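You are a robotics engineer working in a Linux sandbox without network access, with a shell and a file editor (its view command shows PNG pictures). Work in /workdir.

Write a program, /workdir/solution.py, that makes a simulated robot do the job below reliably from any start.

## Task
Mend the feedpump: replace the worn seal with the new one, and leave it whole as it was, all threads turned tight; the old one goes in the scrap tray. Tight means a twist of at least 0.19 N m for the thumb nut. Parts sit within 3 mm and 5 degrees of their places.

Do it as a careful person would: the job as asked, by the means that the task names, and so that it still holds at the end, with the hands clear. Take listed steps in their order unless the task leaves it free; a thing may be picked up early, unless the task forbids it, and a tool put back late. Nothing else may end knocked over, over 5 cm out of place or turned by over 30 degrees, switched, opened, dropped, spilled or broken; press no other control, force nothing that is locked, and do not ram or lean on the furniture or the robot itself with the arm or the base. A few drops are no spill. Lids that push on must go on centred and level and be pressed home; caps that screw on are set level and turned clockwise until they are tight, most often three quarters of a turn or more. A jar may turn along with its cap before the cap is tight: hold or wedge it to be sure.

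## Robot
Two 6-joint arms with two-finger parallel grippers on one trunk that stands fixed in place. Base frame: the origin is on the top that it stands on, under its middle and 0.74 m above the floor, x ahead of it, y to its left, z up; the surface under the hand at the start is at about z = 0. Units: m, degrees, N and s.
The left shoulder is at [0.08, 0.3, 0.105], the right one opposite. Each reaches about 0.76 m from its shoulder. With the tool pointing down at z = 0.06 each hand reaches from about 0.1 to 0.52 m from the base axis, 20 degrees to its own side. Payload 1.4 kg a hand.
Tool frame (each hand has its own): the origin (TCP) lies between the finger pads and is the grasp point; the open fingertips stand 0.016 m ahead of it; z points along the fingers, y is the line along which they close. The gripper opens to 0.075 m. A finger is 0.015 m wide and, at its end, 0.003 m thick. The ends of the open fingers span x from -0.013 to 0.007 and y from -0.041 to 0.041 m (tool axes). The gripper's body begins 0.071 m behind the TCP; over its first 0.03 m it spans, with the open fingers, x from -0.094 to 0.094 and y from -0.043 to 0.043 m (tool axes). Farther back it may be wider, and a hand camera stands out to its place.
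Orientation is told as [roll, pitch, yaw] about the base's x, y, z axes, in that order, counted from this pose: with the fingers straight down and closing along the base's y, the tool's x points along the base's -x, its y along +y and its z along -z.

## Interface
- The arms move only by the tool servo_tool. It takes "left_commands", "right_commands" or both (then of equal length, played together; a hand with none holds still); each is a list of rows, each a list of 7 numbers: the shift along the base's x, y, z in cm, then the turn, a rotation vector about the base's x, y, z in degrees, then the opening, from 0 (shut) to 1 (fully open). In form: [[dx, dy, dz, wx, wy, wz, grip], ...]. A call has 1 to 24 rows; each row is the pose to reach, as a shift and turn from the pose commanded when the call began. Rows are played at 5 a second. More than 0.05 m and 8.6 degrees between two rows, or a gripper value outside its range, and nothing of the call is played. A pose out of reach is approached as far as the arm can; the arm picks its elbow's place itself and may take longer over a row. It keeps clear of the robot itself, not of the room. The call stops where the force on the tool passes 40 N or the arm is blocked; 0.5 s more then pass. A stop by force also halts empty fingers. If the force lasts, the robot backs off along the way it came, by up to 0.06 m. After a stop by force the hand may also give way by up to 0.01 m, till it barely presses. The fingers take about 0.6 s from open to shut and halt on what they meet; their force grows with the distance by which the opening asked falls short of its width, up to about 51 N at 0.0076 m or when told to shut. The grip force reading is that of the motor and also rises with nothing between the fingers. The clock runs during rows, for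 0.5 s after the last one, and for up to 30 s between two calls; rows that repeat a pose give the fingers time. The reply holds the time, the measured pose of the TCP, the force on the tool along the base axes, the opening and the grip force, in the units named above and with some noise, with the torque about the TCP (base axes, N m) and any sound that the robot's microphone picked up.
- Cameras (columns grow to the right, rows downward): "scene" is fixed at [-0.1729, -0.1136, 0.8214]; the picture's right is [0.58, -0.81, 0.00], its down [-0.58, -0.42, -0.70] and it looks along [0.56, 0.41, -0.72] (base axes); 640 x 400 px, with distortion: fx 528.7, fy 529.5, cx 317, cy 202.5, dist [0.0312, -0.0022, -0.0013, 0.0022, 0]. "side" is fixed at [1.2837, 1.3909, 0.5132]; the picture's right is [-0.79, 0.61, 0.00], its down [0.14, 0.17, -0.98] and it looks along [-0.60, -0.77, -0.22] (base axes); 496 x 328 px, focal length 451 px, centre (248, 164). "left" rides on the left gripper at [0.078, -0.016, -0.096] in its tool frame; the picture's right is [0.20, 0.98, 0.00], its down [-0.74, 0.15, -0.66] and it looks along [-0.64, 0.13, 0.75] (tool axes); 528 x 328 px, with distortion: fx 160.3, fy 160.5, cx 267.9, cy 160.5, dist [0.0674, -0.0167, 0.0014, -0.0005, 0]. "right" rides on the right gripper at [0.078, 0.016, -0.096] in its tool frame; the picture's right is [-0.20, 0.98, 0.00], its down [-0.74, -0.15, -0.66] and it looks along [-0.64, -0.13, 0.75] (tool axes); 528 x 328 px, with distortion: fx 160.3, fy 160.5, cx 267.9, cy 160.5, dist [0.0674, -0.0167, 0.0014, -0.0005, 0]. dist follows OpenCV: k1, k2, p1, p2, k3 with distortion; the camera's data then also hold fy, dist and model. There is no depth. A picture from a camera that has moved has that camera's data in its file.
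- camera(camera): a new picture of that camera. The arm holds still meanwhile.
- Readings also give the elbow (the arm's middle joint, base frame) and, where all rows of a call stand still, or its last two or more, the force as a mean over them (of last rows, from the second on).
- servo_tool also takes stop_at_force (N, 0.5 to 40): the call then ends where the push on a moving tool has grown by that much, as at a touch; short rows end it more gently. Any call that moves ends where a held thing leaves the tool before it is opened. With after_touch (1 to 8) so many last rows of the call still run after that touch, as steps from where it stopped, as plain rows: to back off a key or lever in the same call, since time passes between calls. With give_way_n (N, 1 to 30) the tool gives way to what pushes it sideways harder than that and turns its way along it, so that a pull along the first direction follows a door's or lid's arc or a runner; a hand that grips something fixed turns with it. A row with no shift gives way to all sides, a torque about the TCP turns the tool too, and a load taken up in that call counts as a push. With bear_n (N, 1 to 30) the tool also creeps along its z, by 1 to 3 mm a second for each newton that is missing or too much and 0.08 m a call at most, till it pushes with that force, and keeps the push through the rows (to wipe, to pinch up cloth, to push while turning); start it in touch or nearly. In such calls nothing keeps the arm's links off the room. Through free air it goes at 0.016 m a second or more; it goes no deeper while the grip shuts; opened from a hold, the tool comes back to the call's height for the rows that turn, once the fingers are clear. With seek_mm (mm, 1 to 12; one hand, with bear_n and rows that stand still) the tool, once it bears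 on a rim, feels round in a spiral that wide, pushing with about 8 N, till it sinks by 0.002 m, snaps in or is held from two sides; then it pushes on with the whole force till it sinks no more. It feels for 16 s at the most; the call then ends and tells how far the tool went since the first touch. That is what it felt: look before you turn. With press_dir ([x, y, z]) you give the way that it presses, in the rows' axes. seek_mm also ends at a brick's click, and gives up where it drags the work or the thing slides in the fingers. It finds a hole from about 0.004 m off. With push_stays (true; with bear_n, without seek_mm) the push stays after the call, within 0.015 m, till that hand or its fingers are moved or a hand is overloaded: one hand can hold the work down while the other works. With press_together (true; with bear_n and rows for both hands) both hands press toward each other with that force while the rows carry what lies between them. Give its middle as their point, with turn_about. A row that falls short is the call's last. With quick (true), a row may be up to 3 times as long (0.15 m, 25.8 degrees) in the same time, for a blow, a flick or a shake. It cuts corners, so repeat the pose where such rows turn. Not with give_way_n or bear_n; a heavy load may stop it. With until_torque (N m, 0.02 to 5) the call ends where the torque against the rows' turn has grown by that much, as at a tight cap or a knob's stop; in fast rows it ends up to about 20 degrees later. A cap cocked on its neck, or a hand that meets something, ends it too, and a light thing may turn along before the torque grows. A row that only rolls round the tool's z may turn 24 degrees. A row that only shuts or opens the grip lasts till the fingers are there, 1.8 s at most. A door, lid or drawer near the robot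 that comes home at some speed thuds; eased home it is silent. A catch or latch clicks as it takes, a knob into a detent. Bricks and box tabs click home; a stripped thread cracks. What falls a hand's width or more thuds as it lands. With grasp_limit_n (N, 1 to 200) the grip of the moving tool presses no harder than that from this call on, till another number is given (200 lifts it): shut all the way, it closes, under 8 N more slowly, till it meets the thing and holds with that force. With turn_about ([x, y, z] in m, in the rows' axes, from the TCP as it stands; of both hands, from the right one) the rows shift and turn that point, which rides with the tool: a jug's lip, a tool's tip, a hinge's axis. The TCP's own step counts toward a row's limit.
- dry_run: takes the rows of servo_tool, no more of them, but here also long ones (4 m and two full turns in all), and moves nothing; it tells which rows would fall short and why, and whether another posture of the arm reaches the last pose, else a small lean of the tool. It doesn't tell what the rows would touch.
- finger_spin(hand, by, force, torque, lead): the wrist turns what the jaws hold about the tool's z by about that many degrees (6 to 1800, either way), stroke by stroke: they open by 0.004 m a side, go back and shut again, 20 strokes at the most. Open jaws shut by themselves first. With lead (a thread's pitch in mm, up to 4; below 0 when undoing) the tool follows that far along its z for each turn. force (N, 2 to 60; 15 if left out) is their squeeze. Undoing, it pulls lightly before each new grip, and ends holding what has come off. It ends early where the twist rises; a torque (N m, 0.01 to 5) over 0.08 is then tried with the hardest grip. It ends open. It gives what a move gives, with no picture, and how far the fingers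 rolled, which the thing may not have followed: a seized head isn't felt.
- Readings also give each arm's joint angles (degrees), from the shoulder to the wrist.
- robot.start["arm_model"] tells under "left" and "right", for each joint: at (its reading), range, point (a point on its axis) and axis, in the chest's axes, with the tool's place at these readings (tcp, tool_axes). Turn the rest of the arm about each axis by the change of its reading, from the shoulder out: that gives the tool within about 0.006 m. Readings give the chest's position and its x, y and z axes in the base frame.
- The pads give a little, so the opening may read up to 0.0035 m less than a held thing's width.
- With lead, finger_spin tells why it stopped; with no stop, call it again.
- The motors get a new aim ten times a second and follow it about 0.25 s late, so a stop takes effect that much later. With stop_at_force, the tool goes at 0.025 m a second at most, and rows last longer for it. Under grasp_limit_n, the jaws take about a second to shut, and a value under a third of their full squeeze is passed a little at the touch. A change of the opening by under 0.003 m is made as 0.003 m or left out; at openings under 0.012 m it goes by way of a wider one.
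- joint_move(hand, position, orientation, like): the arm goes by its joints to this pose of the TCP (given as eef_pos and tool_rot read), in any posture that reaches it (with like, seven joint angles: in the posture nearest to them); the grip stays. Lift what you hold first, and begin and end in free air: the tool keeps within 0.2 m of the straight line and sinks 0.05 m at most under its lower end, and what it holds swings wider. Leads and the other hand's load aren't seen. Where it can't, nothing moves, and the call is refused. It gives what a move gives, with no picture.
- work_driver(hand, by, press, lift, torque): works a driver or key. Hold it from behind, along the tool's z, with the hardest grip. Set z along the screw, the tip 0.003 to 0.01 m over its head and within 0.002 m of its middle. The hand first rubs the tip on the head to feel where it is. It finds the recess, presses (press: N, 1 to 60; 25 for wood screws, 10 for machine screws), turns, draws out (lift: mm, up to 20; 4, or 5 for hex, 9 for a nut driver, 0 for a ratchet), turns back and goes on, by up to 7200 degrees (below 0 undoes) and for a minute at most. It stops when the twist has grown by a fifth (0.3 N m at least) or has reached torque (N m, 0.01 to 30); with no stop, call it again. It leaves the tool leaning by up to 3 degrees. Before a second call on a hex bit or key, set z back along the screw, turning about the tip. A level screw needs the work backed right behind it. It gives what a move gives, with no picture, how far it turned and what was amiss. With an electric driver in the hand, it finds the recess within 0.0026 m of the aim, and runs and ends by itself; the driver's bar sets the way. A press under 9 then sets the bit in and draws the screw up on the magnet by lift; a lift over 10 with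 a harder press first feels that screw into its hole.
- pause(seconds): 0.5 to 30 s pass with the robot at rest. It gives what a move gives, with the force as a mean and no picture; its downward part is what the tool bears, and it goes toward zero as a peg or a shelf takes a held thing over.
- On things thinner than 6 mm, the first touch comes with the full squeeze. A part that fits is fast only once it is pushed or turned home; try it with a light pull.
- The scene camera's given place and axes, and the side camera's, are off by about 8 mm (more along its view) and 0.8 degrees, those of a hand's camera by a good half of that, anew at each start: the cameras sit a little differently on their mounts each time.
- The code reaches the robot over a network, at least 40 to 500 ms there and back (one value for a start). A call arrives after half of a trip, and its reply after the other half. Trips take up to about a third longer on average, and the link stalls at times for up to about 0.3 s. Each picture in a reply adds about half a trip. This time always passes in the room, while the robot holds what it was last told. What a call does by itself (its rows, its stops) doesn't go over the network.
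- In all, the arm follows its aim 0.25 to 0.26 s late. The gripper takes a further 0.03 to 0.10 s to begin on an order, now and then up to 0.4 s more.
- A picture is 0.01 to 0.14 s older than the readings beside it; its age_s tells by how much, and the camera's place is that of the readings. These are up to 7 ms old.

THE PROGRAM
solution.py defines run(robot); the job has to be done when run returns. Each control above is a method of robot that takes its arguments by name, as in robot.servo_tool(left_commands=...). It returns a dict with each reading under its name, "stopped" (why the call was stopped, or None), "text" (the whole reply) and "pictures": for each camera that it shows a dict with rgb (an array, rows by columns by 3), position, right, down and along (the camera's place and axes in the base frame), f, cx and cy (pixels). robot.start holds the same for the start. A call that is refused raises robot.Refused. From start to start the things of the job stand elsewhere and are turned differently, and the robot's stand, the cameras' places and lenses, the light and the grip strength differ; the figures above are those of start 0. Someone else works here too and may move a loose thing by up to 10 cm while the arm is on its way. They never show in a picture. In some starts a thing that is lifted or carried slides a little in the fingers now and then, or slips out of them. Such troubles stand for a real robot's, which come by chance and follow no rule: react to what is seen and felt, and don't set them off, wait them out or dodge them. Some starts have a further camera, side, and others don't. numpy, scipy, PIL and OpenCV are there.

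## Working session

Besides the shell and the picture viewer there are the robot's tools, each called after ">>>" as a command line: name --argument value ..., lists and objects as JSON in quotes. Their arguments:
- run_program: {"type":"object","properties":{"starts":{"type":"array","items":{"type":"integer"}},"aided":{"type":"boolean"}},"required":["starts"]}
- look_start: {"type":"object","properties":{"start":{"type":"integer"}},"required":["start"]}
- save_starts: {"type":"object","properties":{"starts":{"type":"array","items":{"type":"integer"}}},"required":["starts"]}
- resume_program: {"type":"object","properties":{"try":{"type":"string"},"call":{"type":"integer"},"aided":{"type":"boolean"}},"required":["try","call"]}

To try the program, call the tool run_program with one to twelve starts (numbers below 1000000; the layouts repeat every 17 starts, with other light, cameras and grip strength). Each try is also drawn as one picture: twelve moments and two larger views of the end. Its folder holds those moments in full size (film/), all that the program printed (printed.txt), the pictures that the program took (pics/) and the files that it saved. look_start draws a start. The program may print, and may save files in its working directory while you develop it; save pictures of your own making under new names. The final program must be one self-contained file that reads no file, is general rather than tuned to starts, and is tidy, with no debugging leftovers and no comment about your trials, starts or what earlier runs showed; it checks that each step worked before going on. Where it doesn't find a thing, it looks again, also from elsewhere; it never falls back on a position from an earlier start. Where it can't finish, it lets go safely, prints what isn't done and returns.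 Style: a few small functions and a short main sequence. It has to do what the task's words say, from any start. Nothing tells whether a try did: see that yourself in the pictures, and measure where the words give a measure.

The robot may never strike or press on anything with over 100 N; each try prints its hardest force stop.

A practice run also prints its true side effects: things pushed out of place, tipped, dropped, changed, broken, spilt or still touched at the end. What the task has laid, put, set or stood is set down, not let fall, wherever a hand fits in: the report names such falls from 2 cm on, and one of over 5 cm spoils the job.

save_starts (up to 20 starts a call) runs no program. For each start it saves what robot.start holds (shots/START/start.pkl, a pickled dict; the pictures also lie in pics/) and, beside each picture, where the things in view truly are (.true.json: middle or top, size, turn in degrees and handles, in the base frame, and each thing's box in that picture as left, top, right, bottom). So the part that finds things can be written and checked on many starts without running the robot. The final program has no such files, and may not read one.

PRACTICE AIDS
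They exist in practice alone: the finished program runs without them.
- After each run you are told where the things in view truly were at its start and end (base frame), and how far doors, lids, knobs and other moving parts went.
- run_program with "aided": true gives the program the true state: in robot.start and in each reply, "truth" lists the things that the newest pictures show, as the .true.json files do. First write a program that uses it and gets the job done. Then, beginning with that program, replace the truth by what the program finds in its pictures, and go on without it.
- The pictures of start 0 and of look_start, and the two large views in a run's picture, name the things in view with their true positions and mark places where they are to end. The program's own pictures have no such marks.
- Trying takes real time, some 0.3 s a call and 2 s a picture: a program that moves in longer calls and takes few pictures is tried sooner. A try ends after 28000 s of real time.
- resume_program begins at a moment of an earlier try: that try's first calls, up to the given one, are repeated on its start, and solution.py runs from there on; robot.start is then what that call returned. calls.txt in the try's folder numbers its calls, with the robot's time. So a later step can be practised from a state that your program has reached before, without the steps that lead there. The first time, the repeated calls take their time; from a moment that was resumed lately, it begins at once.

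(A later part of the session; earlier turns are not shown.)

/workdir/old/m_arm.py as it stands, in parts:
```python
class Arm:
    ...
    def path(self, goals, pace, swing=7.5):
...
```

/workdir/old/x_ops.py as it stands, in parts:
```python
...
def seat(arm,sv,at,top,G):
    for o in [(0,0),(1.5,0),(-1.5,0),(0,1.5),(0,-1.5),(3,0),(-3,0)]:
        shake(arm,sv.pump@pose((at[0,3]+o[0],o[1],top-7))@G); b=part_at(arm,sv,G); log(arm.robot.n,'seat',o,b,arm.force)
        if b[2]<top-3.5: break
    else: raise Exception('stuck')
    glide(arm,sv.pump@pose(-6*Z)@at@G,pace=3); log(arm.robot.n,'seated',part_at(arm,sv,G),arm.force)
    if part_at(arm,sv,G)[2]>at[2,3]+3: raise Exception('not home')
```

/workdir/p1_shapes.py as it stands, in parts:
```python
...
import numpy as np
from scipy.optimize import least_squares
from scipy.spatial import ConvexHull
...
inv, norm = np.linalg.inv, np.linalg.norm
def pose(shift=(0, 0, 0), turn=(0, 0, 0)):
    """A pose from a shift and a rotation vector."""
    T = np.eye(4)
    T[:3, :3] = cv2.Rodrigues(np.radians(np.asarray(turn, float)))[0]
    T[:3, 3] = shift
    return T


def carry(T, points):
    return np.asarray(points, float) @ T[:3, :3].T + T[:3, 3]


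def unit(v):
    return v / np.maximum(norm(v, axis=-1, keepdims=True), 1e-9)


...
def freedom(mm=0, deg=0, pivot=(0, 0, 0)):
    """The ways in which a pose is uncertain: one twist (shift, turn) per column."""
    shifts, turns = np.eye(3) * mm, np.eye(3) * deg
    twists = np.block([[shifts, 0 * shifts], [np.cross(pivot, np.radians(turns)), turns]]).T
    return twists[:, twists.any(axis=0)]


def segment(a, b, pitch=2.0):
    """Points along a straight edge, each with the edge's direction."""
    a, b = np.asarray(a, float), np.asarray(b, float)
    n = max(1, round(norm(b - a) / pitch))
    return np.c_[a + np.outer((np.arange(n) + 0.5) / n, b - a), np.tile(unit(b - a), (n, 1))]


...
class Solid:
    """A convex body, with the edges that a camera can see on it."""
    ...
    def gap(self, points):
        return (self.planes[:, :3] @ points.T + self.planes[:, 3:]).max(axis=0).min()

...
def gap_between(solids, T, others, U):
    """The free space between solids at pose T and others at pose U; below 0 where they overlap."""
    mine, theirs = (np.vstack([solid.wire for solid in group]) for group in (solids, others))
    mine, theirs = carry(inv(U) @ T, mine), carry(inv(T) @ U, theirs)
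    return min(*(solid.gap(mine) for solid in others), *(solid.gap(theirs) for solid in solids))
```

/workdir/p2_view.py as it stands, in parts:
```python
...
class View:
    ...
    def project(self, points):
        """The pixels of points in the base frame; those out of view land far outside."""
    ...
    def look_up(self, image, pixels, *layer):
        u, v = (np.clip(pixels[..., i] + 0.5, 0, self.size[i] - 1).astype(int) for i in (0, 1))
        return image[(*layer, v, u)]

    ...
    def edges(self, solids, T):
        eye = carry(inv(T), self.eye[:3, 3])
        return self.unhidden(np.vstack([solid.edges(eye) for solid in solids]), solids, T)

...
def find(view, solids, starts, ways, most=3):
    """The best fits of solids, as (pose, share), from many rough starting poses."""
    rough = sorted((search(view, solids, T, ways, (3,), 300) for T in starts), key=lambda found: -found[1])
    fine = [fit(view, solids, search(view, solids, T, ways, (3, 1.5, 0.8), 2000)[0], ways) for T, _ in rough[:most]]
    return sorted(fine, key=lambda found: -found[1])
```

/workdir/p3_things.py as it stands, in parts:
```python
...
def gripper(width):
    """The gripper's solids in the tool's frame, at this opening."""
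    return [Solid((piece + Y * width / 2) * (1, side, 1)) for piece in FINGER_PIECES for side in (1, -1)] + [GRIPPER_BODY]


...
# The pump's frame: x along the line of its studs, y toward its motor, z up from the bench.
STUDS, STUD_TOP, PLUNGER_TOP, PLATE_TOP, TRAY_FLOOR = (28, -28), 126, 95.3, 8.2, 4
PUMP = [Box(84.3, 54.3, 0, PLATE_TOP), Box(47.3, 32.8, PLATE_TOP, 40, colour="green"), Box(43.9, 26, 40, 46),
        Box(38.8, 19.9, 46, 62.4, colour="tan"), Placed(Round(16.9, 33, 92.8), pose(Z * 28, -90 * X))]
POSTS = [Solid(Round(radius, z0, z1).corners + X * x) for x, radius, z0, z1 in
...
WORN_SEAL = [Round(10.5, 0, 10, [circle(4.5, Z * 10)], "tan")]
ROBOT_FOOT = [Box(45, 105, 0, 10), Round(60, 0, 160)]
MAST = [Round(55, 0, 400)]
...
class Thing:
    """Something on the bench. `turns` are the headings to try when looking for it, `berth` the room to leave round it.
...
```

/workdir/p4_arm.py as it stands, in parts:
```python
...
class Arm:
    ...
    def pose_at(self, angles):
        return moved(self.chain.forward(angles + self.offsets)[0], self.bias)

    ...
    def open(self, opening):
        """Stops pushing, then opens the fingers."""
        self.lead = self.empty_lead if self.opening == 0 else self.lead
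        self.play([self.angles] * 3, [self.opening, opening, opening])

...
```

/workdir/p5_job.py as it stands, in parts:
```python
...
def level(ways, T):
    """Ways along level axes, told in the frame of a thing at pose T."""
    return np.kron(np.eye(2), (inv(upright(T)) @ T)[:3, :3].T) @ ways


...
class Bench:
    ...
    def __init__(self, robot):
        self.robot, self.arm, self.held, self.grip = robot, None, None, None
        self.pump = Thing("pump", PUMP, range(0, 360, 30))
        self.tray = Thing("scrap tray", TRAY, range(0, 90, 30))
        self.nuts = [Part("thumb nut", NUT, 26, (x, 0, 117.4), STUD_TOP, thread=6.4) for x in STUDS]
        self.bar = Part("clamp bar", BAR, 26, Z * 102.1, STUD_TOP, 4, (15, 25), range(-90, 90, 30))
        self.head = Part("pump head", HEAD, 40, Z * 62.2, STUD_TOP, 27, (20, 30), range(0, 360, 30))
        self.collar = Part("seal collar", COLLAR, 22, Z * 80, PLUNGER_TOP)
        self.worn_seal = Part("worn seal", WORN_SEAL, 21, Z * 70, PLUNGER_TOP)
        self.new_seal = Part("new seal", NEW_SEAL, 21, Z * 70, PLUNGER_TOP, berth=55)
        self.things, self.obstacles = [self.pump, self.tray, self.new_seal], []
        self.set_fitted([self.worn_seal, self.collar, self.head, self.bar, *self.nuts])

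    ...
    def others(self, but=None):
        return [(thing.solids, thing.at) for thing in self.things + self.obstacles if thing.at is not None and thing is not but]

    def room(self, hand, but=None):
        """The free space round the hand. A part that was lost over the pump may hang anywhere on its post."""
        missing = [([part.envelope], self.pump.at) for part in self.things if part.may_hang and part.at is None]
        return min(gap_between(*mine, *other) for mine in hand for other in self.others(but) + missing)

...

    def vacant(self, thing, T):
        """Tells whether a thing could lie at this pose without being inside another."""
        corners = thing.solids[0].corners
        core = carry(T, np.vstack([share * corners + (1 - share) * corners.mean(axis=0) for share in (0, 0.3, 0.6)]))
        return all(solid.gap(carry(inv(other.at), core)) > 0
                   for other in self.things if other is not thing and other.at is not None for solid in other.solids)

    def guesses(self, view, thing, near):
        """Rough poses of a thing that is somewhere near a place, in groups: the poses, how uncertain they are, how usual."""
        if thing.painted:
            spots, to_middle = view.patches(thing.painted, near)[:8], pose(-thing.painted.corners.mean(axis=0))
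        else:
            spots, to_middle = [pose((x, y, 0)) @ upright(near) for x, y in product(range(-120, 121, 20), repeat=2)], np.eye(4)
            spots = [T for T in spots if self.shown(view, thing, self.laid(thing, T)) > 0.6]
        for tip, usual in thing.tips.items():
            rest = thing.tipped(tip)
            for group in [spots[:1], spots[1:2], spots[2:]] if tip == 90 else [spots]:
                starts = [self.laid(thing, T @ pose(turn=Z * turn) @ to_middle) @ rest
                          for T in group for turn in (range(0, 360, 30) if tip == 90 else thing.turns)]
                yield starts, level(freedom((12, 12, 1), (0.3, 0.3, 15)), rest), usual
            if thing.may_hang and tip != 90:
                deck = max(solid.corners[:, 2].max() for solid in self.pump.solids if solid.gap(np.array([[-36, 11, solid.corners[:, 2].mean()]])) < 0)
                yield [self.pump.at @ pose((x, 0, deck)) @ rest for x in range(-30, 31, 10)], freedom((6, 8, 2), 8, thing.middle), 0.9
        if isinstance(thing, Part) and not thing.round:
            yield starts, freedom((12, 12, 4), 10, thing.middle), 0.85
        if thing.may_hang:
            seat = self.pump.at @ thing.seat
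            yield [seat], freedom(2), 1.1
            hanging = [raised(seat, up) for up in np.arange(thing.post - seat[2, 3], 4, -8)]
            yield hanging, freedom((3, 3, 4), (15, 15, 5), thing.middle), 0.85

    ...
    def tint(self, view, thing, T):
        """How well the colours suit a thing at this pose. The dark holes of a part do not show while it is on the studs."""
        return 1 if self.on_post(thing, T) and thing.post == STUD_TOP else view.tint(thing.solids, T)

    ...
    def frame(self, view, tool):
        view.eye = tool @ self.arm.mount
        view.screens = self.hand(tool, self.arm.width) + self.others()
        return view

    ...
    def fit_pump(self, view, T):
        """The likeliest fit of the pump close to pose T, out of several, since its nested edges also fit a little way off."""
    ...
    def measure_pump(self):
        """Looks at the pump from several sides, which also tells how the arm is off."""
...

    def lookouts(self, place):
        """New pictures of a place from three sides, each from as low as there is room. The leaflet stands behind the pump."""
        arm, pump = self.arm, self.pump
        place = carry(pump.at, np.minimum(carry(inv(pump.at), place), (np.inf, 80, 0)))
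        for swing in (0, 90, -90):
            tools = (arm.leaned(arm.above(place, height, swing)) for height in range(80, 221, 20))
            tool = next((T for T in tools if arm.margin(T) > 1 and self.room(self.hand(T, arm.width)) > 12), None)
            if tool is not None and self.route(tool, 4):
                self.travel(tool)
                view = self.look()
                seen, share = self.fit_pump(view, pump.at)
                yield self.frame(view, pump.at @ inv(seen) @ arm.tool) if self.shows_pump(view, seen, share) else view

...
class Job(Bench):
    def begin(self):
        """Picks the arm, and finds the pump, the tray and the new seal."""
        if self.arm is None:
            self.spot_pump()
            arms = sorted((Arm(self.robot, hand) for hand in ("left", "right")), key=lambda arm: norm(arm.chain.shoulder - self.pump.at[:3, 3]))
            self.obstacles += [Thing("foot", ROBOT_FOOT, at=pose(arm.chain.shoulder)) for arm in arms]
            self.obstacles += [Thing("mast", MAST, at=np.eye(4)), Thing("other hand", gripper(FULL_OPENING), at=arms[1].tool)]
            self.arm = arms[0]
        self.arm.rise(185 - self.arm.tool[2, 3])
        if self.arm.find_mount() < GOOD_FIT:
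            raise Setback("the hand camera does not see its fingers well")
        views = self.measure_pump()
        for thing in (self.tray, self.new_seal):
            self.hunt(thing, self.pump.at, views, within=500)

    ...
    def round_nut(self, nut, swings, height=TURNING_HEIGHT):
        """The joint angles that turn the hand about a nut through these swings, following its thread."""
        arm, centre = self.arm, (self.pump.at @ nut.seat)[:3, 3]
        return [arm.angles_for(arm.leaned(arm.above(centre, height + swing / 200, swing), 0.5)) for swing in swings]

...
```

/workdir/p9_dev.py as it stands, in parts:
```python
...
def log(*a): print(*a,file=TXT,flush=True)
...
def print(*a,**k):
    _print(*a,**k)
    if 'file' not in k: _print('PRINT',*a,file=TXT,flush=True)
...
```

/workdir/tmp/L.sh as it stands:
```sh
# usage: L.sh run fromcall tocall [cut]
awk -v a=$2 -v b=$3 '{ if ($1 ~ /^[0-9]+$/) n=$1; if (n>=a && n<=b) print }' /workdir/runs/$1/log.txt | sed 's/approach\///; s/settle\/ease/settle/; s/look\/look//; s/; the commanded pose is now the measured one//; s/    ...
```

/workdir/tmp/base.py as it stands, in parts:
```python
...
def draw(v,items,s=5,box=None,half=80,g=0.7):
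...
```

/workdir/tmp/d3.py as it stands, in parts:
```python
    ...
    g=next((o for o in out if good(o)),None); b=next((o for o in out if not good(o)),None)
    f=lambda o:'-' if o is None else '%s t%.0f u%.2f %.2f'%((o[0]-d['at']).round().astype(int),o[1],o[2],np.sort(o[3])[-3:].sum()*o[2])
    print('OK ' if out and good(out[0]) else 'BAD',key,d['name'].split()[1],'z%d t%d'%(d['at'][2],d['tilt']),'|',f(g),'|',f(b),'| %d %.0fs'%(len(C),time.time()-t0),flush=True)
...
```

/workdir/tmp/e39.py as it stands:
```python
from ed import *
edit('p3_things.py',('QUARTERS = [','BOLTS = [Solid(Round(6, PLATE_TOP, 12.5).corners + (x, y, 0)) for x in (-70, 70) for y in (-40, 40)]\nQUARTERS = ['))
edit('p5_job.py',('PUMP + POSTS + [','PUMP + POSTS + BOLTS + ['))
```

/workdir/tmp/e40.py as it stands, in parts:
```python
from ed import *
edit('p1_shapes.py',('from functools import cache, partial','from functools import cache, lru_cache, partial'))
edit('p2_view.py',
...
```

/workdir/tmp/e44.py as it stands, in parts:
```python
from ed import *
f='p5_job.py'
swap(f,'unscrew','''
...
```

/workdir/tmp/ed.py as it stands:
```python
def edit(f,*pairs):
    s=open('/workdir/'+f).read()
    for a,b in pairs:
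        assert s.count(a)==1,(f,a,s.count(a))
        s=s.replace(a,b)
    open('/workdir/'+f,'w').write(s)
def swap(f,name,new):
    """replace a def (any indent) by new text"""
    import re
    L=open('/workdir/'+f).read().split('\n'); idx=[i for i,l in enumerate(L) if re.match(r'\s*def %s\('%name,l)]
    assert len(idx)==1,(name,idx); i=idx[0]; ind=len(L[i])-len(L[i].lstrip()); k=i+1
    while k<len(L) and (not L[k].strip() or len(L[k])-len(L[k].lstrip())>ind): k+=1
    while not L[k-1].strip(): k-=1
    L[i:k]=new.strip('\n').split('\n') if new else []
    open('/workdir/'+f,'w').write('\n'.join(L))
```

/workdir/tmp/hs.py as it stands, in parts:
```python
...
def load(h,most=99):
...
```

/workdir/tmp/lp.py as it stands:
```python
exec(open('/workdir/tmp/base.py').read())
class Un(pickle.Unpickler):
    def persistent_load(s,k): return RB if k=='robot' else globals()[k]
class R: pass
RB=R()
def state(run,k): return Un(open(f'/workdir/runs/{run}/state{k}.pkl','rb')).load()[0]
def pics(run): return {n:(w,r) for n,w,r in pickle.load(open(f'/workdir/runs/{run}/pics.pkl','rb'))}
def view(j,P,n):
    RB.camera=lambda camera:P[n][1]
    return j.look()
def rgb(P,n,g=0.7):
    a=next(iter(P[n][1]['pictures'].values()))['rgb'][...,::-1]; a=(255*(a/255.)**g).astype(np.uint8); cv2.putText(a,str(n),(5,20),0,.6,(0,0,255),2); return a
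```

```bash
cd /workdir/tmp && cat > e45.py <<'EOF'
from ed import *
edit('p1_shapes.py',('from scipy.optimize import least_squares','from scipy.optimize import differential_evolution, least_squares'))
edit('p3_things.py',('ROBOT_FOOT =','''LEAFLET = [Solid([(x, y, z) for x in (-210, 210) for y, z in ((0, 0), (134, 265), (193, 0))])]
ROBOT_FOOT ='''))
edit('p5_job.py',('''    def lookouts(self, place):
        """New pictures of a place from three sides, each from as low as there is room. The leaflet stands behind the pump."""
        arm, pump = self.arm, self.pump
        place = carry(pump.at, np.minimum(carry(inv(pump.at), place), (np.inf, 80, 0)))
''','''    def find_leaflet(self, views):
        """Finds the leaflet, which leans behind the pump, as a sheet that is brighter than what surrounds it."""
        left, top_left, _, right, top_right, _ = LEAFLET[0].corners
        rim = np.vstack([segment(a, b, 15) for a, b in [(top_left, left), (left, right), (right, top_right)]])
        inward = np.cross(unit(np.cross(X, top_left - left)), rim[:, 3:])
        probes = np.array([[rim[:, :3] + side * mm * inward for mm in (3, 10, 30)] for side in (1, -1)])
        greys = [np.log(view.rgb.mean(axis=-1) + 12) for view in views]

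        def place(values):
            return self.pump.at @ pose((*values[:2], 0), Z * values[2])

        def contrast(values):
            points, total = carry(place(values), probes), 0
            for view, grey in zip(views, greys):
                pixels = view.project(points)
                inside, outside = view.look_up(grey, pixels)
                total += np.clip(inside - outside, -0.2, 0.2)[((pixels > 0) & (pixels < view.size)).all(axis=(0, 3))].sum()
            return total / len(views) / len(rim)
        found = differential_evolution(lambda values: -contrast(values), [(-250, 250), (80, 400), (-40, 40)], popsize=30, seed=0, polish=False)
        self.leaflet.at = place(found.x) if -found.fun > 0.05 else None
        return found

    def lookouts(self, place):
        """New pictures of a place from three sides, each from as low as there is room."""
        arm, pump = self.arm, self.pump
'''),
('''        self.things, self.obstacles = [self.pump, self.tray, self.new_seal], []
''','''        self.leaflet = Thing("leaflet", LEAFLET, berth=40)
        self.things, self.obstacles = [self.pump, self.tray, self.new_seal], [self.leaflet]
'''),
('''        views = self.measure_pump()
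        for thing''','''        views = self.measure_pump()
        self.find_leaflet(views)
        for thing'''))
EOF
python3 e45.py; cat > l3.py <<'EOF'
exec(open('/workdir/tmp/lp.py').read())
runs=[r.split('/')[-2] for r in sorted(glob.glob('/workdir/runs/02[579]_*/pics.pkl'))]
for run in runs[int(sys.argv[1])::2]:
    s=int(run.split('start')[1]); P=pics(run)
    f=[f for f in (f'/workdir/runs/{run}/cycle1.pkl',f'/workdir/runs/{run}/state1.pkl') if os.path.exists(f)]
    if not f: continue
    j=Un(open(f[0],'rb')).load()[0]; j.leaflet=Thing('leaflet',LEAFLET); j.held=None
    keys=[n for n in P if 'begin/measure_pump' in P[n][0]][:6]
    tr={t['name']:pose((t['centre'][0]*1000,t['centre'][1]*1000,0),(0,0,t['yaw'])) for n in keys for t in (P[n][1]['truth']['things'] if isinstance(P[n][1]['truth'],dict) else P[n][1]['truth']) if 'centre' in t}
    L=inv(tr['wash block'])@tr['leaflet']@pose(-96.5*Y)
    views=[]
    for n in keys:
        v=view(j,P,n); seen,share=j.fit_pump(v,j.pump.at); views.append(j.frame(v,j.pump.at@inv(seen)@j.arm.tool))
    t=time.time(); r=j.find_leaflet(views); tv=np.r_[L[:2,3],np.degrees(np.arctan2(L[1,0],L[0,0]))]
    print(run,s%17,tv.round(),(r.x-tv).round(1),'%.3f'%-r.fun,r.nfev,'%.1fs'%(time.time()-t),flush=True)
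EOF
(OMP_NUM_THREADS=1 python3 l3.py 0 > o1 2>&1 &  OMP_NUM_THREADS=1 python3 l3.py 1 > o2 2>&1; wait); cat o1 o2
```

```text
025_start0 0 [ 38. 228. -17.] [1.4 1.4 1. ] 0.135 3600 2.6s
025_start10 10 [112. 156.  19.] [-133.   -45.8    0.7] 0.139 3330 2.1s
025_start14 14 [-104.  281.    1.] [-114.     1.9   -1.3] 0.144 3510 2.3s
025_start2 2 [-24. 241.  13.] [-10.6 -93.8 -39.9] 0.127 3240 2.4s
025_start4 4 [ -9. 196.  -3.] [0.3 1.6 0.6] 0.242 2610 1.7s
025_start7 7 [-107.  247.   -5.] [3.7 2.  1.6] 0.262 2610 1.7s
027_start104 2 [-24. 241.  13.] [-1.3  1.8 -0.2] 0.232 2700 1.7s
027_start113 11 [107. 191.  20.] [-0.1  0.3 -0.6] 0.208 3150 2.0s
027_start115 13 [ -9. 250.  13.] [1.  1.8 0.4] 0.231 2970 2.0s
027_start118 16 [-45. 154.  -9.] [2.7 3.  0.6] 0.289 2880 1.8s
027_start142 6 [-65. 283.   3.] [-1.2  2.2 -0.1] 0.208 2880 1.8s
027_start176 6 [-65. 283.   3.] [0.4 2.3 0.5] 0.213 2430 1.7s
029_start18 1 [ 13. 221.  -9.] [ 1.6  1.1 -0. ] 0.239 3060 2.0s
029_start20 3 [-74. 187. -11.] [3.2 0.1 0.5] 0.263 2880 1.7s
029_start23 6 [-65. 283.   3.] [-0.5  2.7  0.3] 0.202 2790 1.8s
029_start26 9 [ -6. 241. -10.] [-0.4  2.   0.3] 0.221 2430 1.6s
029_start29 12 [-82. 291.   1.] [0.9 4.2 1.1] 0.234 2790 2.0s
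029_start32 15 [ 42. 234.  10.] [-0.7  2.3  0.1] 0.222 3150 2.0s
025_start1 1 [ 13. 221.  -9.] [-1.  -0.  -0.5] 0.238 3060 2.1s
025_start12 12 [-82. 291.   1.] [2.8 4.5 1.2] 0.219 2610 1.7s
025_start15 15 [ 42. 234.  10.] [0.9 1.3 0.2] 0.215 2970 2.0s
025_start3 3 [-74. 187. -11.] [2.4 1.  0.2] 0.264 2880 1.8s
025_start6 6 [-65. 283.   3.] [2.5 3.1 1.3] 0.220 2250 1.5s
025_start8 8 [127. 225.   8.] [ 122.4 -125.3   17.3] 0.115 3870 2.7s
027_start108 6 [-65. 283.   3.] [1.2 3.5 0.8] 0.208 3060 1.9s
027_start114 12 [-82. 291.   1.] [-0.4  2.3 -0.1] 0.224 2790 1.8s
027_start116 14 [-104.  281.    1.] [2.6 2.7 0.6] 0.145 2700 2.0s
027_start125 6 [-65. 283.   3.] [-0.2  2.7  0. ] 0.190 2520 1.7s
027_start159 6 [-65. 283.   3.] [2.1 5.1 1.3] 0.200 2700 1.8s
029_start17 0 [ 38. 228. -17.] [-263.6 -122.7    4.8] 0.100 4500 3.2s
029_start19 2 [-24. 241.  13.] [-1.4  1.6 -0.4] 0.250 2970 1.9s
029_start21 4 [ -9. 196.  -3.] [3.1 1.7 1.2] 0.263 2790 1.8s
029_start25 8 [127. 225.   8.] [0.7 4.4 0.7] 0.147 3150 2.0s
029_start27 10 [113. 156.  19.] [-133.6  -45.5    1.9] 0.145 3510 2.3s
029_start31 14 [-104.  281.    1.] [-90.5   0.7  -0.2] 0.150 2790 2.1s
```

```bash
cd /workdir/tmp && cat > e46.py <<'EOF'
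from ed import *
swap('p5_job.py','find_leaflet','''
    def find_leaflet(self, views):
        """Finds the leaflet, which leans behind the pump, as a sheet that is brighter than what surrounds it."""
        left, top_left, _, right, top_right, _ = LEAFLET[0].corners
        rim = np.vstack([segment(a, b, 15) for a, b in [(top_left, left), (left, right), (right, top_right)]])
        inward = np.cross(unit(np.cross(X, top_left - left)), rim[:, 3:])
        probes = np.array([[rim[:, :3] + side * mm * inward for mm in (3, 10, 30, 70)] for side in (1, -1)])
        greys = np.array([view.rgb.mean(axis=-1) for view in views])
        paper = np.clip(5 * (greys / np.median(greys, axis=(1, 2), keepdims=True) - 1.1), 0, 1)

        def place(values):
            return self.pump.at @ pose((*values[:2], 0), Z * values[2])

        def contrast(values):
            points, total = carry(place(values), probes), 0
            for view, image in zip(views, paper):
                pixels = view.project(points)
                inside, outside = view.look_up(image, pixels)
                total += (inside - outside)[((pixels > 0) & (pixels < view.size)).all(axis=(0, 3))].sum()
            return total / len(views) / len(rim)
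        found = differential_evolution(lambda values: -contrast(values), [(-250, 250), (80, 400), (-40, 40)], "rand1bin", popsize=20, seed=0, polish=False)
        self.leaflet.at = place(found.x) if -found.fun > 0.05 else None
        return found, contrast
''')
EOF
python3 e46.py; sed -i "s/r=j.find_leaflet(views)/r,con=j.find_leaflet(views)/; s/'%.3f'%-r.fun/'%.2f true %.2f'%(-r.fun,con(tv))/" l3.py
(OMP_NUM_THREADS=1 python3 l3.py 0 > o1 2>&1 &  OMP_NUM_THREADS=1 python3 l3.py 1 > o2 2>&1; wait); cat o1 o2 | cut -d' ' -f1,2,5-
```

```text
Traceback (most last):
  line 1338, in _calculate_population_energies
  calc_energies = list(
      self._mapwrapper(self.func, parameters_pop[0:S])
  )
  line 575, in __call__
  return self.f(x, *self.args)
         ~~~~~~^^^^^^^^^^^^^^^
TypeError: Bench.find_leaflet.<locals>.<lambda>() positional argument but 9 were given

The above the direct cause of the following exception:

Traceback (most last):
  line 14, in <module>
  t=time.time(); r,con=j.find_leaflet(views); tv=np.r_[L[:2,3],np.degrees(np.arctan2(L[1,0],L[0,0]))]
                       ~~~~~~~~~~~~~~^^^^^^^
  line 239, in find_leaflet
  line 352, in wrapper
  return fun(*args, **kwargs)
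  line 502, in differential_evolution
  ret = solver.solve()
  line 1177, in solve
  self._calculate_population_energies(
  ~~~~~~~~~~~~~~~~~~~~~~~~~~~~~~~~~~~^
      self.population[self.feasible]))
      ^^^^^^^^^^^^^^^^^^^^^^^^^^^^^^^
  line 1345, in _calculate_population_energies
  raise RuntimeError(
  ...<2 lines>...
  ) from e
RuntimeError: The must be of the form f(func, iterable), returning a sequence of numbers the same length as 'iterable'
Traceback (most last):
  line 1338, in _calculate_population_energies
  calc_energies = list(
      self._mapwrapper(self.func, parameters_pop[0:S])
  )
  line 575, in __call__
  return self.f(x, *self.args)
         ~~~~~~^^^^^^^^^^^^^^^
TypeError: Bench.find_leaflet.<locals>.<lambda>() positional argument but 9 were given

The above the direct cause of the following exception:

Traceback (most last):
  line 14, in <module>
  t=time.time(); r,con=j.find_leaflet(views); tv=np.r_[L[:2,3],np.degrees(np.arctan2(L[1,0],L[0,0]))]
                       ~~~~~~~~~~~~~~^^^^^^^
  line 239, in find_leaflet
  line 352, in wrapper
  return fun(*args, **kwargs)
  line 502, in differential_evolution
  ret = solver.solve()
  line 1177, in solve
  self._calculate_population_energies(
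  ~~~~~~~~~~~~~~~~~~~~~~~~~~~~~~~~~~~^
      self.population[self.feasible]))
      ^^^^^^^^^^^^^^^^^^^^^^^^^^^^^^^
  line 1345, in _calculate_population_energies
  raise RuntimeError(
  ...<2 lines>...
  ) from e
RuntimeError: The must be of the form f(func, iterable), returning a sequence of numbers the same length as 'iterable'
```

```bash
cd /workdir/tmp && sed -i 's/, "rand1bin", popsize/, strategy="rand1bin", popsize/' ../p5_job.py
(OMP_NUM_THREADS=1 python3 l3.py 0 > o1 2>&1 &  OMP_NUM_THREADS=1 python3 l3.py 1 > o2 2>&1; wait); cat o1 o2 | sed 's/  */ /g; s/\[[^]]*\]//'
```

```text
025_start0 0  [1.7 5.1 0.9] 0.89 true 0.77 3840 2.8s
025_start10 10  [-4.6 3.8 -0.3] 1.08 true 0.94 2940 2.2s
025_start14 14  [2.1 4.3 0.1] 0.95 true 0.79 3120 2.2s
025_start2 2  [-2.5 3.1 -0.2] 1.29 true 1.16 3240 2.2s
025_start4 4  [3.1 3.9 1. ] 1.44 true 1.31 2400 1.7s
025_start7 7  [2.3 4. 0.5] 1.58 true 1.39 2940 2.1s
027_start104 2  [-0.4 5.9 -0.3] 1.36 true 1.19 2940 2.1s
027_start113 11  [-3.9 2.3 -0.6] 1.24 true 1.08 3360 2.4s
027_start115 13  [2.9 6. 0.6] 1.24 true 1.09 2820 1.7s
027_start118 16  [3. 3.3 0.2] 1.64 true 1.43 2700 1.9s
027_start142 6  [0.2 4.3 0.8] 1.18 true 1.10 3000 2.4s
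027_start176 6  [0.2 4.3 0.9] 1.21 true 1.08 2940 2.1s
029_start18 1  [-0.2 4.4 0.3] 1.42 true 1.24 2820 1.9s
029_start20 3  [1.6 1.7 0.7] 1.60 true 1.53 2760 1.9s
029_start23 6  [1.8 3.9 1.7] 1.24 true 1.13 2940 2.0s
029_start26 9  [1.6 3.2 0.9] 1.27 true 1.17 3060 2.3s
029_start29 12  [0.4 4. 0.4] 1.33 true 1.22 2520 1.7s
029_start32 15  [-3.9 4.8 -0.1] 1.29 true 1.15 3120 2.2s
025_start1 1  [-0.1 3.7 0.6] 1.42 true 1.32 3180 2.2s
025_start12 12  [0.9 5. 0.5] 1.27 true 1.19 2460 1.8s
025_start15 15  [-1.3 3.9 0.4] 1.24 true 1.10 3180 2.4s
025_start3 3  [3.2 2.8 0.4] 1.62 true 1.43 2940 2.1s
025_start6 6  [2.6 4.5 1.4] 1.21 true 1.10 3000 2.1s
025_start8 8  [-1.4 5. 0.4] 0.90 true 0.72 3480 2.4s
027_start108 6  [1.2 4.2 1.3] 1.14 true 1.06 2820 2.0s
027_start114 12  [0.5 4.3 0.3] 1.28 true 1.17 2520 2.0s
027_start116 14  [-1.3 5. -0.8] 0.90 true 0.73 2760 2.0s
027_start125 6  [0.9 4.7 1.1] 1.21 true 1.08 2520 1.7s
027_start159 6  [2.1 5.3 1. ] 1.22 true 1.07 2880 2.1s
029_start17 0  [1.3 3.8 0.9] 0.86 true 0.72 3720 2.6s
029_start19 2  [-1.7 4.3 -0.2] 1.41 true 1.24 3000 2.1s
029_start21 4  [0.8 3.5 1.1] 1.55 true 1.44 2940 2.1s
029_start25 8  [-2.5 4.2 0.6] 0.91 true 0.75 2940 2.0s
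029_start27 10  [-4.5 3.8 -0.2] 0.84 true 0.75 3300 2.6s
029_start31 14  [1.4 5.2 0. ] 0.92 true 0.74 3780 2.7s
```

```bash
cd /workdir/tmp && cat > e47.py <<'EOF'
from ed import *
edit('p5_job.py',('''> 0.05 else None
        return found, contrast
''','''> 0.4 else None
'''),('''                   for other in self.things if other is not thing and other.at is not None for solid in other.solids)''',
'''                   for other in self.things + self.obstacles if other is not thing and other.at is not None for solid in other.solids)'''))
swap('p5_job.py','vacant','''
    def vacant(self, thing, T):
        """Tells whether a thing could lie at this pose without being inside another."""
        corners = thing.solids[0].corners
        core = carry(T, np.vstack([share * corners + (1 - share) * corners.mean(axis=0) for share in (0, 0.3, 0.6)]))
        return all(solid.gap(carry(inv(U), core)) > 0 for solids, U in self.others(thing) for solid in solids)
''')
EOF
python3 e47.py; cat > l4.py <<'EOF'
exec(open('/workdir/tmp/lp.py').read())
for run in ('027_start112','027_start113','027_start118','025_start3','025_start4','025_start15'):
    s=int(run.split('start')[1]); P=pics(run); j=state(run,1); j.leaflet=Thing('leaflet',LEAFLET); j.held=None
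    keys=[n for n in P if 'begin/measure_pump' in P[n][0]][:6]
    tr={t['name']:pose((t['centre'][0]*1000,t['centre'][1]*1000,0),(0,0,t['yaw'])) for n in keys for t in (P[n][1]['truth']['things'] if isinstance(P[n][1]['truth'],dict) else P[n][1]['truth']) if 'centre' in t}
    L=j.pump.at@inv(tr['wash block'])@tr['leaflet']@pose(-96.5*Y); print(run,s%17)
    for nut in j.nuts:
        print('  strokes',[round(gap_between(gripper(38),j.arm.pose_at(a),LEAFLET,L)) for a in j.round_nut(nut,np.linspace(-105,105,10))])
    g=[]
    for n in P:
        if 'left' in P[n][1]['pictures'] or 'right' in P[n][1]['pictures']:
            view(j,P,n); g.append((round(gap_between(gripper(45),j.arm.tool,LEAFLET,L)),n,P[n][0][:30]))
    print('  pics',sorted(g)[:4])
EOF
python3 l4.py
```

```text
Traceback (most recent call last):
  File "/workdir/tmp/l4.py", line 3, in <module>
    s=int(run.split('start')[1]); P=pics(run); j=state(run,1); j.leaflet=Thing('leaflet',LEAFLET); j.held=None
                                    ~~~~^^^^^
  File "<string>", line 7, in pics
FileNotFoundError: [Errno 2] No such file or directory: '/workdir/runs/027_start112/pics.pkl'
```

```bash
cd /workdir/tmp && sed -i "s/'027_start112'/'025_start10'/; s/j=state(run,1)/j=Un(open([f for f in (f'\/workdir\/runs\/{run}\/cycle1.pkl',f'\/workdir\/runs\/{run}\/state1.pkl') if os.path.exists(f)][0],'rb')).load()[0]/" l4.py && python3 l4.py
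```

```text
025_start10 10
  strokes [88, 89, 85, 82, 94, 83, 87, 113, 79, 93]
  strokes [94, 75, 61, 73, 66, 69, 95, 85, 83, 68]
  pics [(26, 336, 'pick_up/look/look'), (31, 334, 'pick_up/look_at/look/look'), (42, 2, 'begin/find_mount/look'), (62, 271, 'put_on/align/see_pump/look/loo')]
027_start113 11
  strokes [131, 116, 100, 100, 104, 102, 96, 111, 135, 96]
  strokes [118, 103, 86, 85, 93, 81, 93, 117, 106, 101]
  pics [(61, 175, 'pick_up/look/look'), (67, 173, 'pick_up/look_at/look/look'), (84, 185, 'put_on/align/see_pump/look/loo'), (91, 2, 'begin/find_mount/look')]
027_start118 16
  strokes [90, 89, 88, 90, 88, 88, 98, 116, 101, 95]
  strokes [101, 87, 90, 104, 91, 88, 121, 117, 107, 83]
  pics [(82, 260, 'put_on/align/see_pump/look/loo'), (82, 262, 'put_on/align/see_pump/look/loo'), (82, 264, 'put_on/align/see_pump/look/loo'), (82, 271, 'screw_down/surround/see_pump/l')]
025_start3 3
  strokes [112, 97, 113, 110, 96, 110, 122, 136, 99, 115]
  strokes [110, 112, 110, 114, 112, 108, 133, 121, 121, 110]
  pics [(112, 12, 'begin/measure_pump/look/look'), (113, 8, 'begin/measure_pump/look/look'), (116, 36, 'unscrew/grasp/see_pump/look/lo'), (117, 15, 'begin/measure_pump/look/look')]
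025_start4 4
  strokes [147, 123, 116, 116, 123, 116, 114, 144, 131, 135]
  strokes [152, 118, 104, 133, 119, 107, 131, 160, 145, 116]
  pics [(30, 182, 'pick_up/look/look'), (40, 180, 'pick_up/look_at/look/look'), (94, 206, 'pick_up/look/look'), (98, 204, 'pick_up/look_at/look/look')]
025_start15 15
  strokes [165, 130, 130, 156, 133, 124, 143, 187, 166, 125]
  strokes [142, 120, 126, 143, 115, 132, 163, 181, 131, 128]
  pics [(85, 2, 'begin/find_mount/look'), (121, 15, 'begin/measure_pump/look/look'), (131, 136, 'recover/retrieve/hunt/lookouts'), (131, 189, 'recover/retrieve/hunt/lookouts')]
```

```bash
cd /workdir/tmp && cat > e48.py <<'EOF'
from ed import *
edit('p5_job.py',('''                deck = max(solid.corners[:, 2].max() for solid in self.pump.solids if solid.gap(np.array([[-36, 11, solid.corners[:, 2].mean()]])) < 0)
''','''                deck = max((part.seat[2, 3] + part.height for part in self.fitted if not part.round), default=BLOCK_TOP)
'''))
edit('p3_things.py',('STUDS, STUD_TOP, PLUNGER_TOP, PLATE_TOP, TRAY_FLOOR = (28, -28), 126, 95.3, 8.2, 4','STUDS, STUD_TOP, PLUNGER_TOP, BLOCK_TOP, PLATE_TOP, TRAY_FLOOR = (28, -28), 126, 95.3, 62.4, 8.2, 4'),('46, 62.4, colour','46, BLOCK_TOP, colour'))
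EOF
python3 e48.py; python3 R.py 029 | grep -E "^(26|20) "; grep -n "==== cycle" ../runs/029_start26/log.txt ../runs/029_start20/log.txt
```

```text
20 4 B FAIL 221-277 (36,-233,7 t180) H[37,-221 t180] !the hand finds !a pose is out  !the hand finds !the hand finds !the hand finds
26 6 B FAIL 392-778 (-44,-144,7 t180) H[-42,-142 t180] H[-45,-144 t180] H[-41,-142 t180] H[-44,-143 t180] !missed the thu H[-26,-133 t180] H[-31,-137 t180] (-30,-139,7 t180) H[-27,-139 t180] H[-28,-136 t180] H[-27,-133 t180] !the thumb nut  (-36,-144,7 t180) H[-33,-142 t180] (-47,-148,13 t90) H[-43,-146 t0] H[-4,97 t180] H[1,92 t180] !something is 
../runs/029_start26/log.txt:79:==== cycle 1 thumb nut A 42 call 47
../runs/029_start26/log.txt:151:==== cycle 2 thumb nut A 55 call 90
../runs/029_start26/log.txt:222:==== cycle 3 thumb nut B 42 call 132
../runs/029_start26/log.txt:436:==== cycle 4 thumb nut A 51 call 266
../runs/029_start26/log.txt:553:==== cycle 5 thumb nut B 89 call 343
../runs/029_start26/log.txt:631:==== cycle 6 thumb nut B 64 call 392
../runs/029_start20/log.txt:81:==== cycle 1 thumb nut A 75 call 49
../runs/029_start20/log.txt:137:==== cycle 2 thumb nut A 56 call 82
../runs/029_start20/log.txt:194:==== cycle 3 thumb nut B 54 call 116
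../runs/029_start20/log.txt:363:==== cycle 4 thumb nut B 66 call 221
```

```bash
cd /workdir/tmp && sh L.sh 029_start26 420 470 175 "fit_pump|\. settle|\. rank|lookouts/travel"
```

```text
420 t1344 recover/retrieve/put_right/settle [ -47.9 -151. 50.5][ 0.1 -38.4 72.8] F [ 0 0 -1] w38.1 g0 
421 t1346 recover/retrieve/put_right/settle [ -44.3 -151.5 51. ][ 0. -37.7 72. ] F [ 0 -1 0] w38.1 g0 
422 PIC recover/retrieve/put_right/look_at/ 
 . check thumb nut False [0.0, 0.77, 0.71, 0.24, 0.24, 0.24] [ -41.6 -141.7 12.5][179.9 0.1 -48.1]
426 PIC recover/retrieve/put_right/look_at/hunt/lookouts/ 
429 PIC recover/retrieve/put_right/look_at/hunt/lookouts/ 
434 PIC recover/retrieve/put_right/look_at/hunt/lookouts/ 
 . hunt thumb nut [ -44.9 -144.1 12.8][-179.7 -0. -42.3]
 . righting_grip [ -47. -153.7 17.7][ 0. -38. 77.7] comf -0.1 rest tilt 100
435 t1394 recover/retrieve/put_right/travel [ -46.3 -153.3 51.5][ -0.3 -37.4 77.6] F [1 0 1] w38.1 g0 
436 t1397 recover/retrieve/put_right/settle [ -47. -153.9 49.8][ -0.1 -37.9 77.8] F [0 0 1] w38.1 g0 
437 PIC recover/retrieve/put_right/look_at/ 
 . check thumb nut False [0.57, 0.57, 0.44, 0.23, 0.23, 0.24] [ -44.9 -144.1 12.8][-179.7 -0. -42.3]
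441 PIC recover/retrieve/put_right/look_at/hunt/lookouts/ 
444 PIC recover/retrieve/put_right/look_at/hunt/lookouts/ 
449 PIC recover/retrieve/put_right/look_at/hunt/lookouts/ 
 . hunt thumb nut [ -41.3 -142.3 12.2][-179.9 -0. -42.2]
 . righting_grip [ -43.3 -151.9 17.1][ 0. -38. 77.8] comf -0.1 rest tilt 100
450 t1443 recover/retrieve/put_right/travel [ -41. -151.9 51.9][ -0.8 -37.7 78. ] F [2 1 1] w38.1 g0 
451 t1446 recover/retrieve/put_right/settle [ -42.8 -151.6 50.7][ -0.1 -38.2 77.8] F [1 0 0] w38.1 g0 
452 PIC recover/retrieve/put_right/look_at/ 
 . check thumb nut False [0.59, 0.6, 0.59, 0.25, 0.24, 0.23] [ -41.3 -142.3 12.2][-179.9 -0. -42.2]
456 PIC recover/retrieve/put_right/look_at/hunt/lookouts/ 
459 PIC recover/retrieve/put_right/look_at/hunt/lookouts/ 
464 PIC recover/retrieve/put_right/look_at/hunt/lookouts/ 
 . hunt thumb nut [ -44.2 -143.4 13.2][-180. 0.1 -33.1]
 . righting_grip [ -47.3 -152.8 18.1][ 0. -38. 71.9] comf -0.1 rest tilt 100
465 t1492 recover/retrieve/put_right/travel [ -46.9 -153.4 53.1][ 0. -37.5 71.7] F [ 0 -2 0] w38.1 g0 
466 t1495 recover/retrieve/put_right/settle [ -47.3 -153.2 50.3][ -0. -38.1 72. ] F [1 0 1] w38.1 g0 
467 PIC recover/retrieve/put_right/look_at/ 
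 . check thumb nut True [0.55, 0.55, 0.54, 0.27, 0.27, 0.27] [ -37.3 -152.2 13.2][-180. 0.1 -33.1]
468 t1501 recover/retrieve/put_right/touch_down/ease [ -39.5 -159.8 15.6][ 0.1 -38.5 72. ] F [1 1 2] w38.1 g0 
 . touch_down -2.5
469 t1502 recover/retrieve/put_right/hold/hold/shut [ -38.1 -159.8 15.5][ -0.4 -38.6 72.5] F [2 1 2] w0.0 g43 
470 t1504 recover/retrieve/put_right/hold/hold/open [ -37.3 -159.2 15.9][ -0.6 -38.6 72.5] F [0 0 0] w38.1 g0 
PRINT cycle: the fingers missed the thumb nut
```

```bash
cd /workdir/tmp && cat > v4.py <<'EOF'
exec(open('/workdir/tmp/lp.py').read())
run='029_start26'; P=pics(run); j=Un(open(f'/workdir/runs/{run}/cycle6.pkl','rb')).load()[0]; j.leaflet=Thing('leaflet',LEAFLET)
nut=j.nuts[1]; ims=[]
for n in (422,437,452,467):
    v=view(j,P,n); T=j.pump.at@pose((-44,-144,12.9),X*180)
    ims.append(draw(v,[(v.edges(nut.solids,T),T)],s=3,half=80))
cv2.imwrite('o.png',np.vstack([np.hstack(ims),cv2.resize(np.hstack([rgb(P,437),rgb(P,467)]),(1920,596))]))
EOF
python3 v4.py
```

```text
(no output)
```

View /workdir/tmp/o.png

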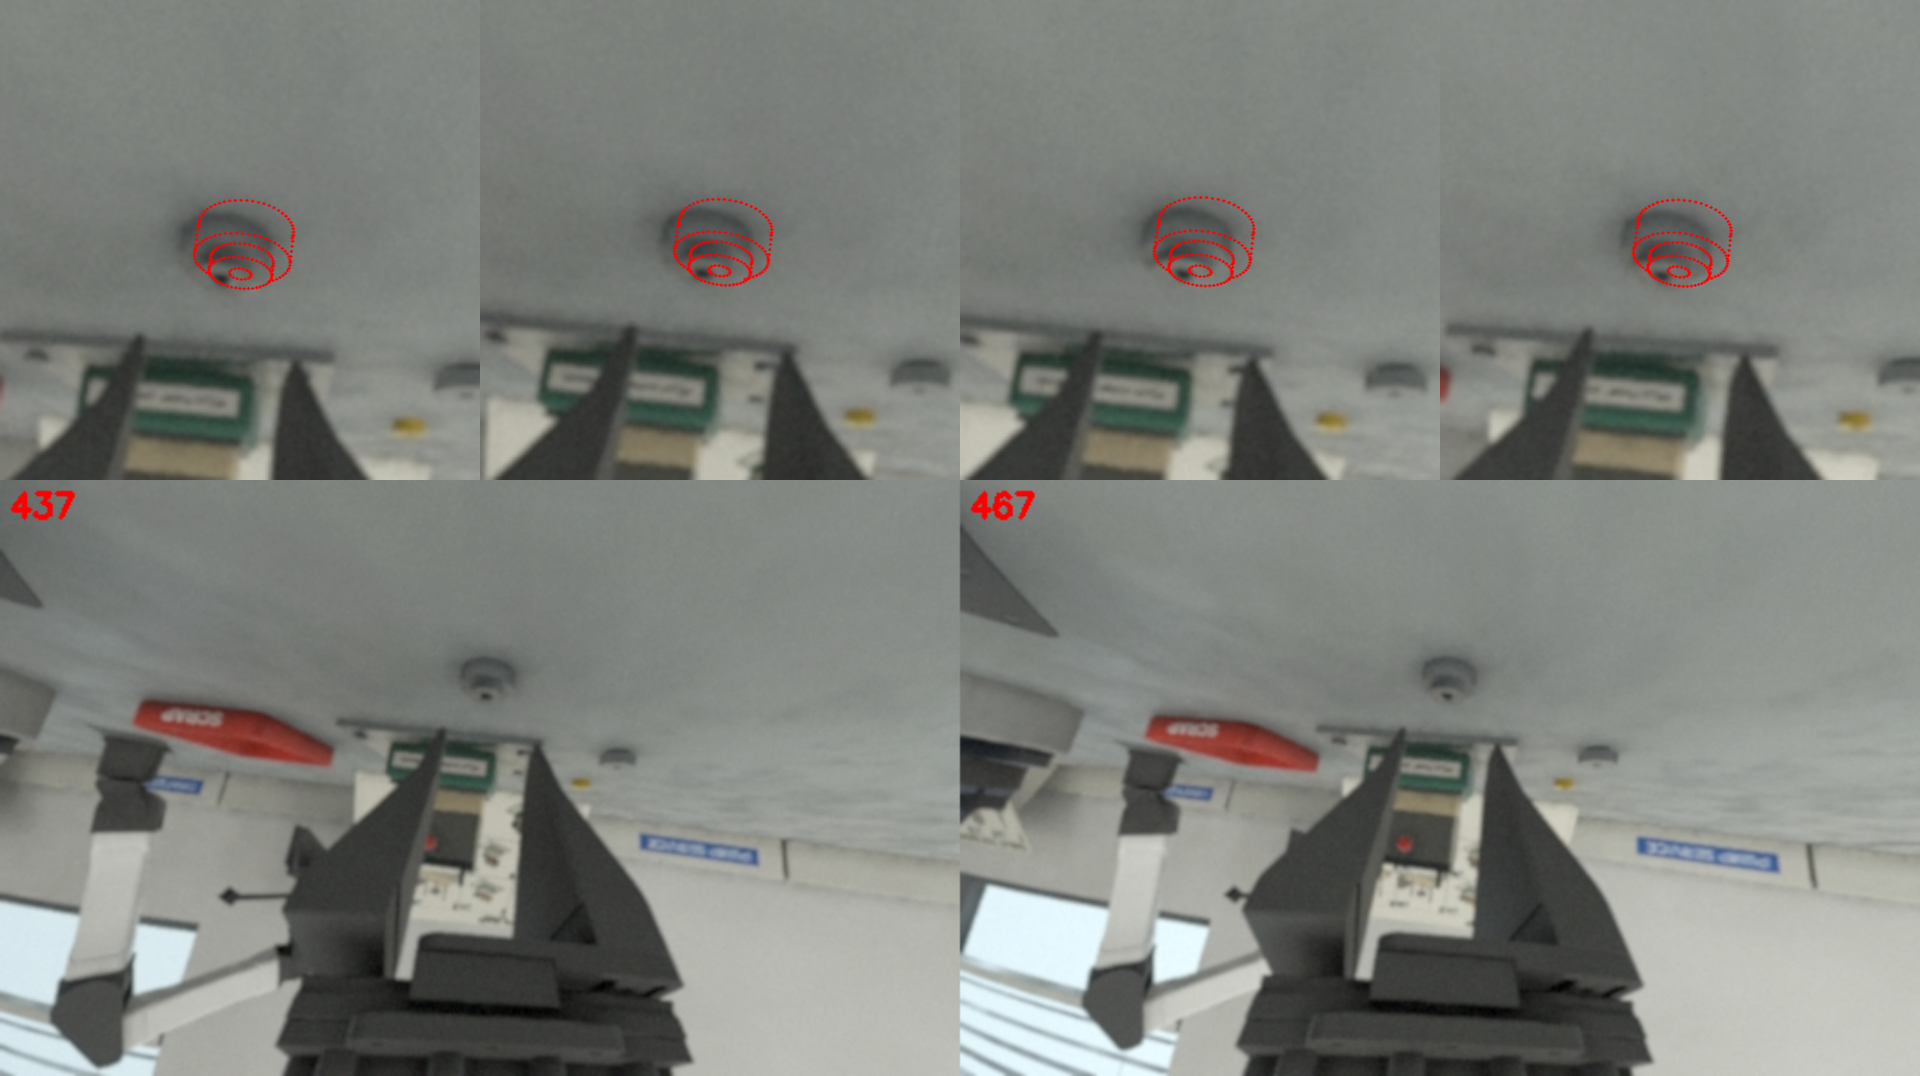

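```bash
cd /workdir/tmp && cat > v5.py <<'EOF'
exec(open('/workdir/tmp/lp.py').read())
run='029_start26'; P=pics(run); j=Un(open(f'/workdir/runs/{run}/cycle6.pkl','rb')).load()[0]; j.leaflet=Thing('leaflet',LEAFLET)
nut=j.nuts[1]; ims=[]
for n in (422,437,452,467):
    v=view(j,P,n); T=j.pump.at@pose((-44,-144,12.9),X*180); v.screens=v.screens[:1]
    for z,deg in ((0,0),(2,0),(3,2)):
        U,share=find(v,nut.solids,[pose((x,y,0))@T for x,y in product((0,-6,6),repeat=2)],level(freedom((6,6,z),deg),T))[0]
        print(n,z,(inv(j.pump.at)@U)[:3,3],'%.2f %.2f'%(share,v.tint(nut.solids,U)))
    ims.append(draw(v,[(v.edges(nut.solids,U),U)],s=6,half=35))
cv2.imwrite('o.png',np.hstack(ims))
EOF
python3 v5.py
```

```text
422 0 [ -40.29 -152.07   12.9 ] 0.25 1.00
422 2 [ -40.14 -151.4    12.47] 0.24 1.00
422 3 [ -39.44 -148.77   10.96] 0.28 1.00
437 0 [ -39.14 -152.76   12.9 ] 0.24 0.99
437 2 [ -38.78 -150.41   11.56] 0.23 0.99
437 3 [ -39.54 -147.81    9.86] 0.23 0.98
452 0 [ -39.07 -152.75   12.9 ] 0.26 1.00
452 2 [ -39.13 -152.68   12.83] 0.26 1.00
452 3 [ -39.74 -147.78    9.99] 0.28 1.00
467 0 [ -37.17 -151.75   12.9 ] 0.27 1.00
467 2 [ -36.88 -150.14   11.93] 0.25 1.00
467 3 [ -36.67 -149.24   11.43] 0.24 1.00
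```

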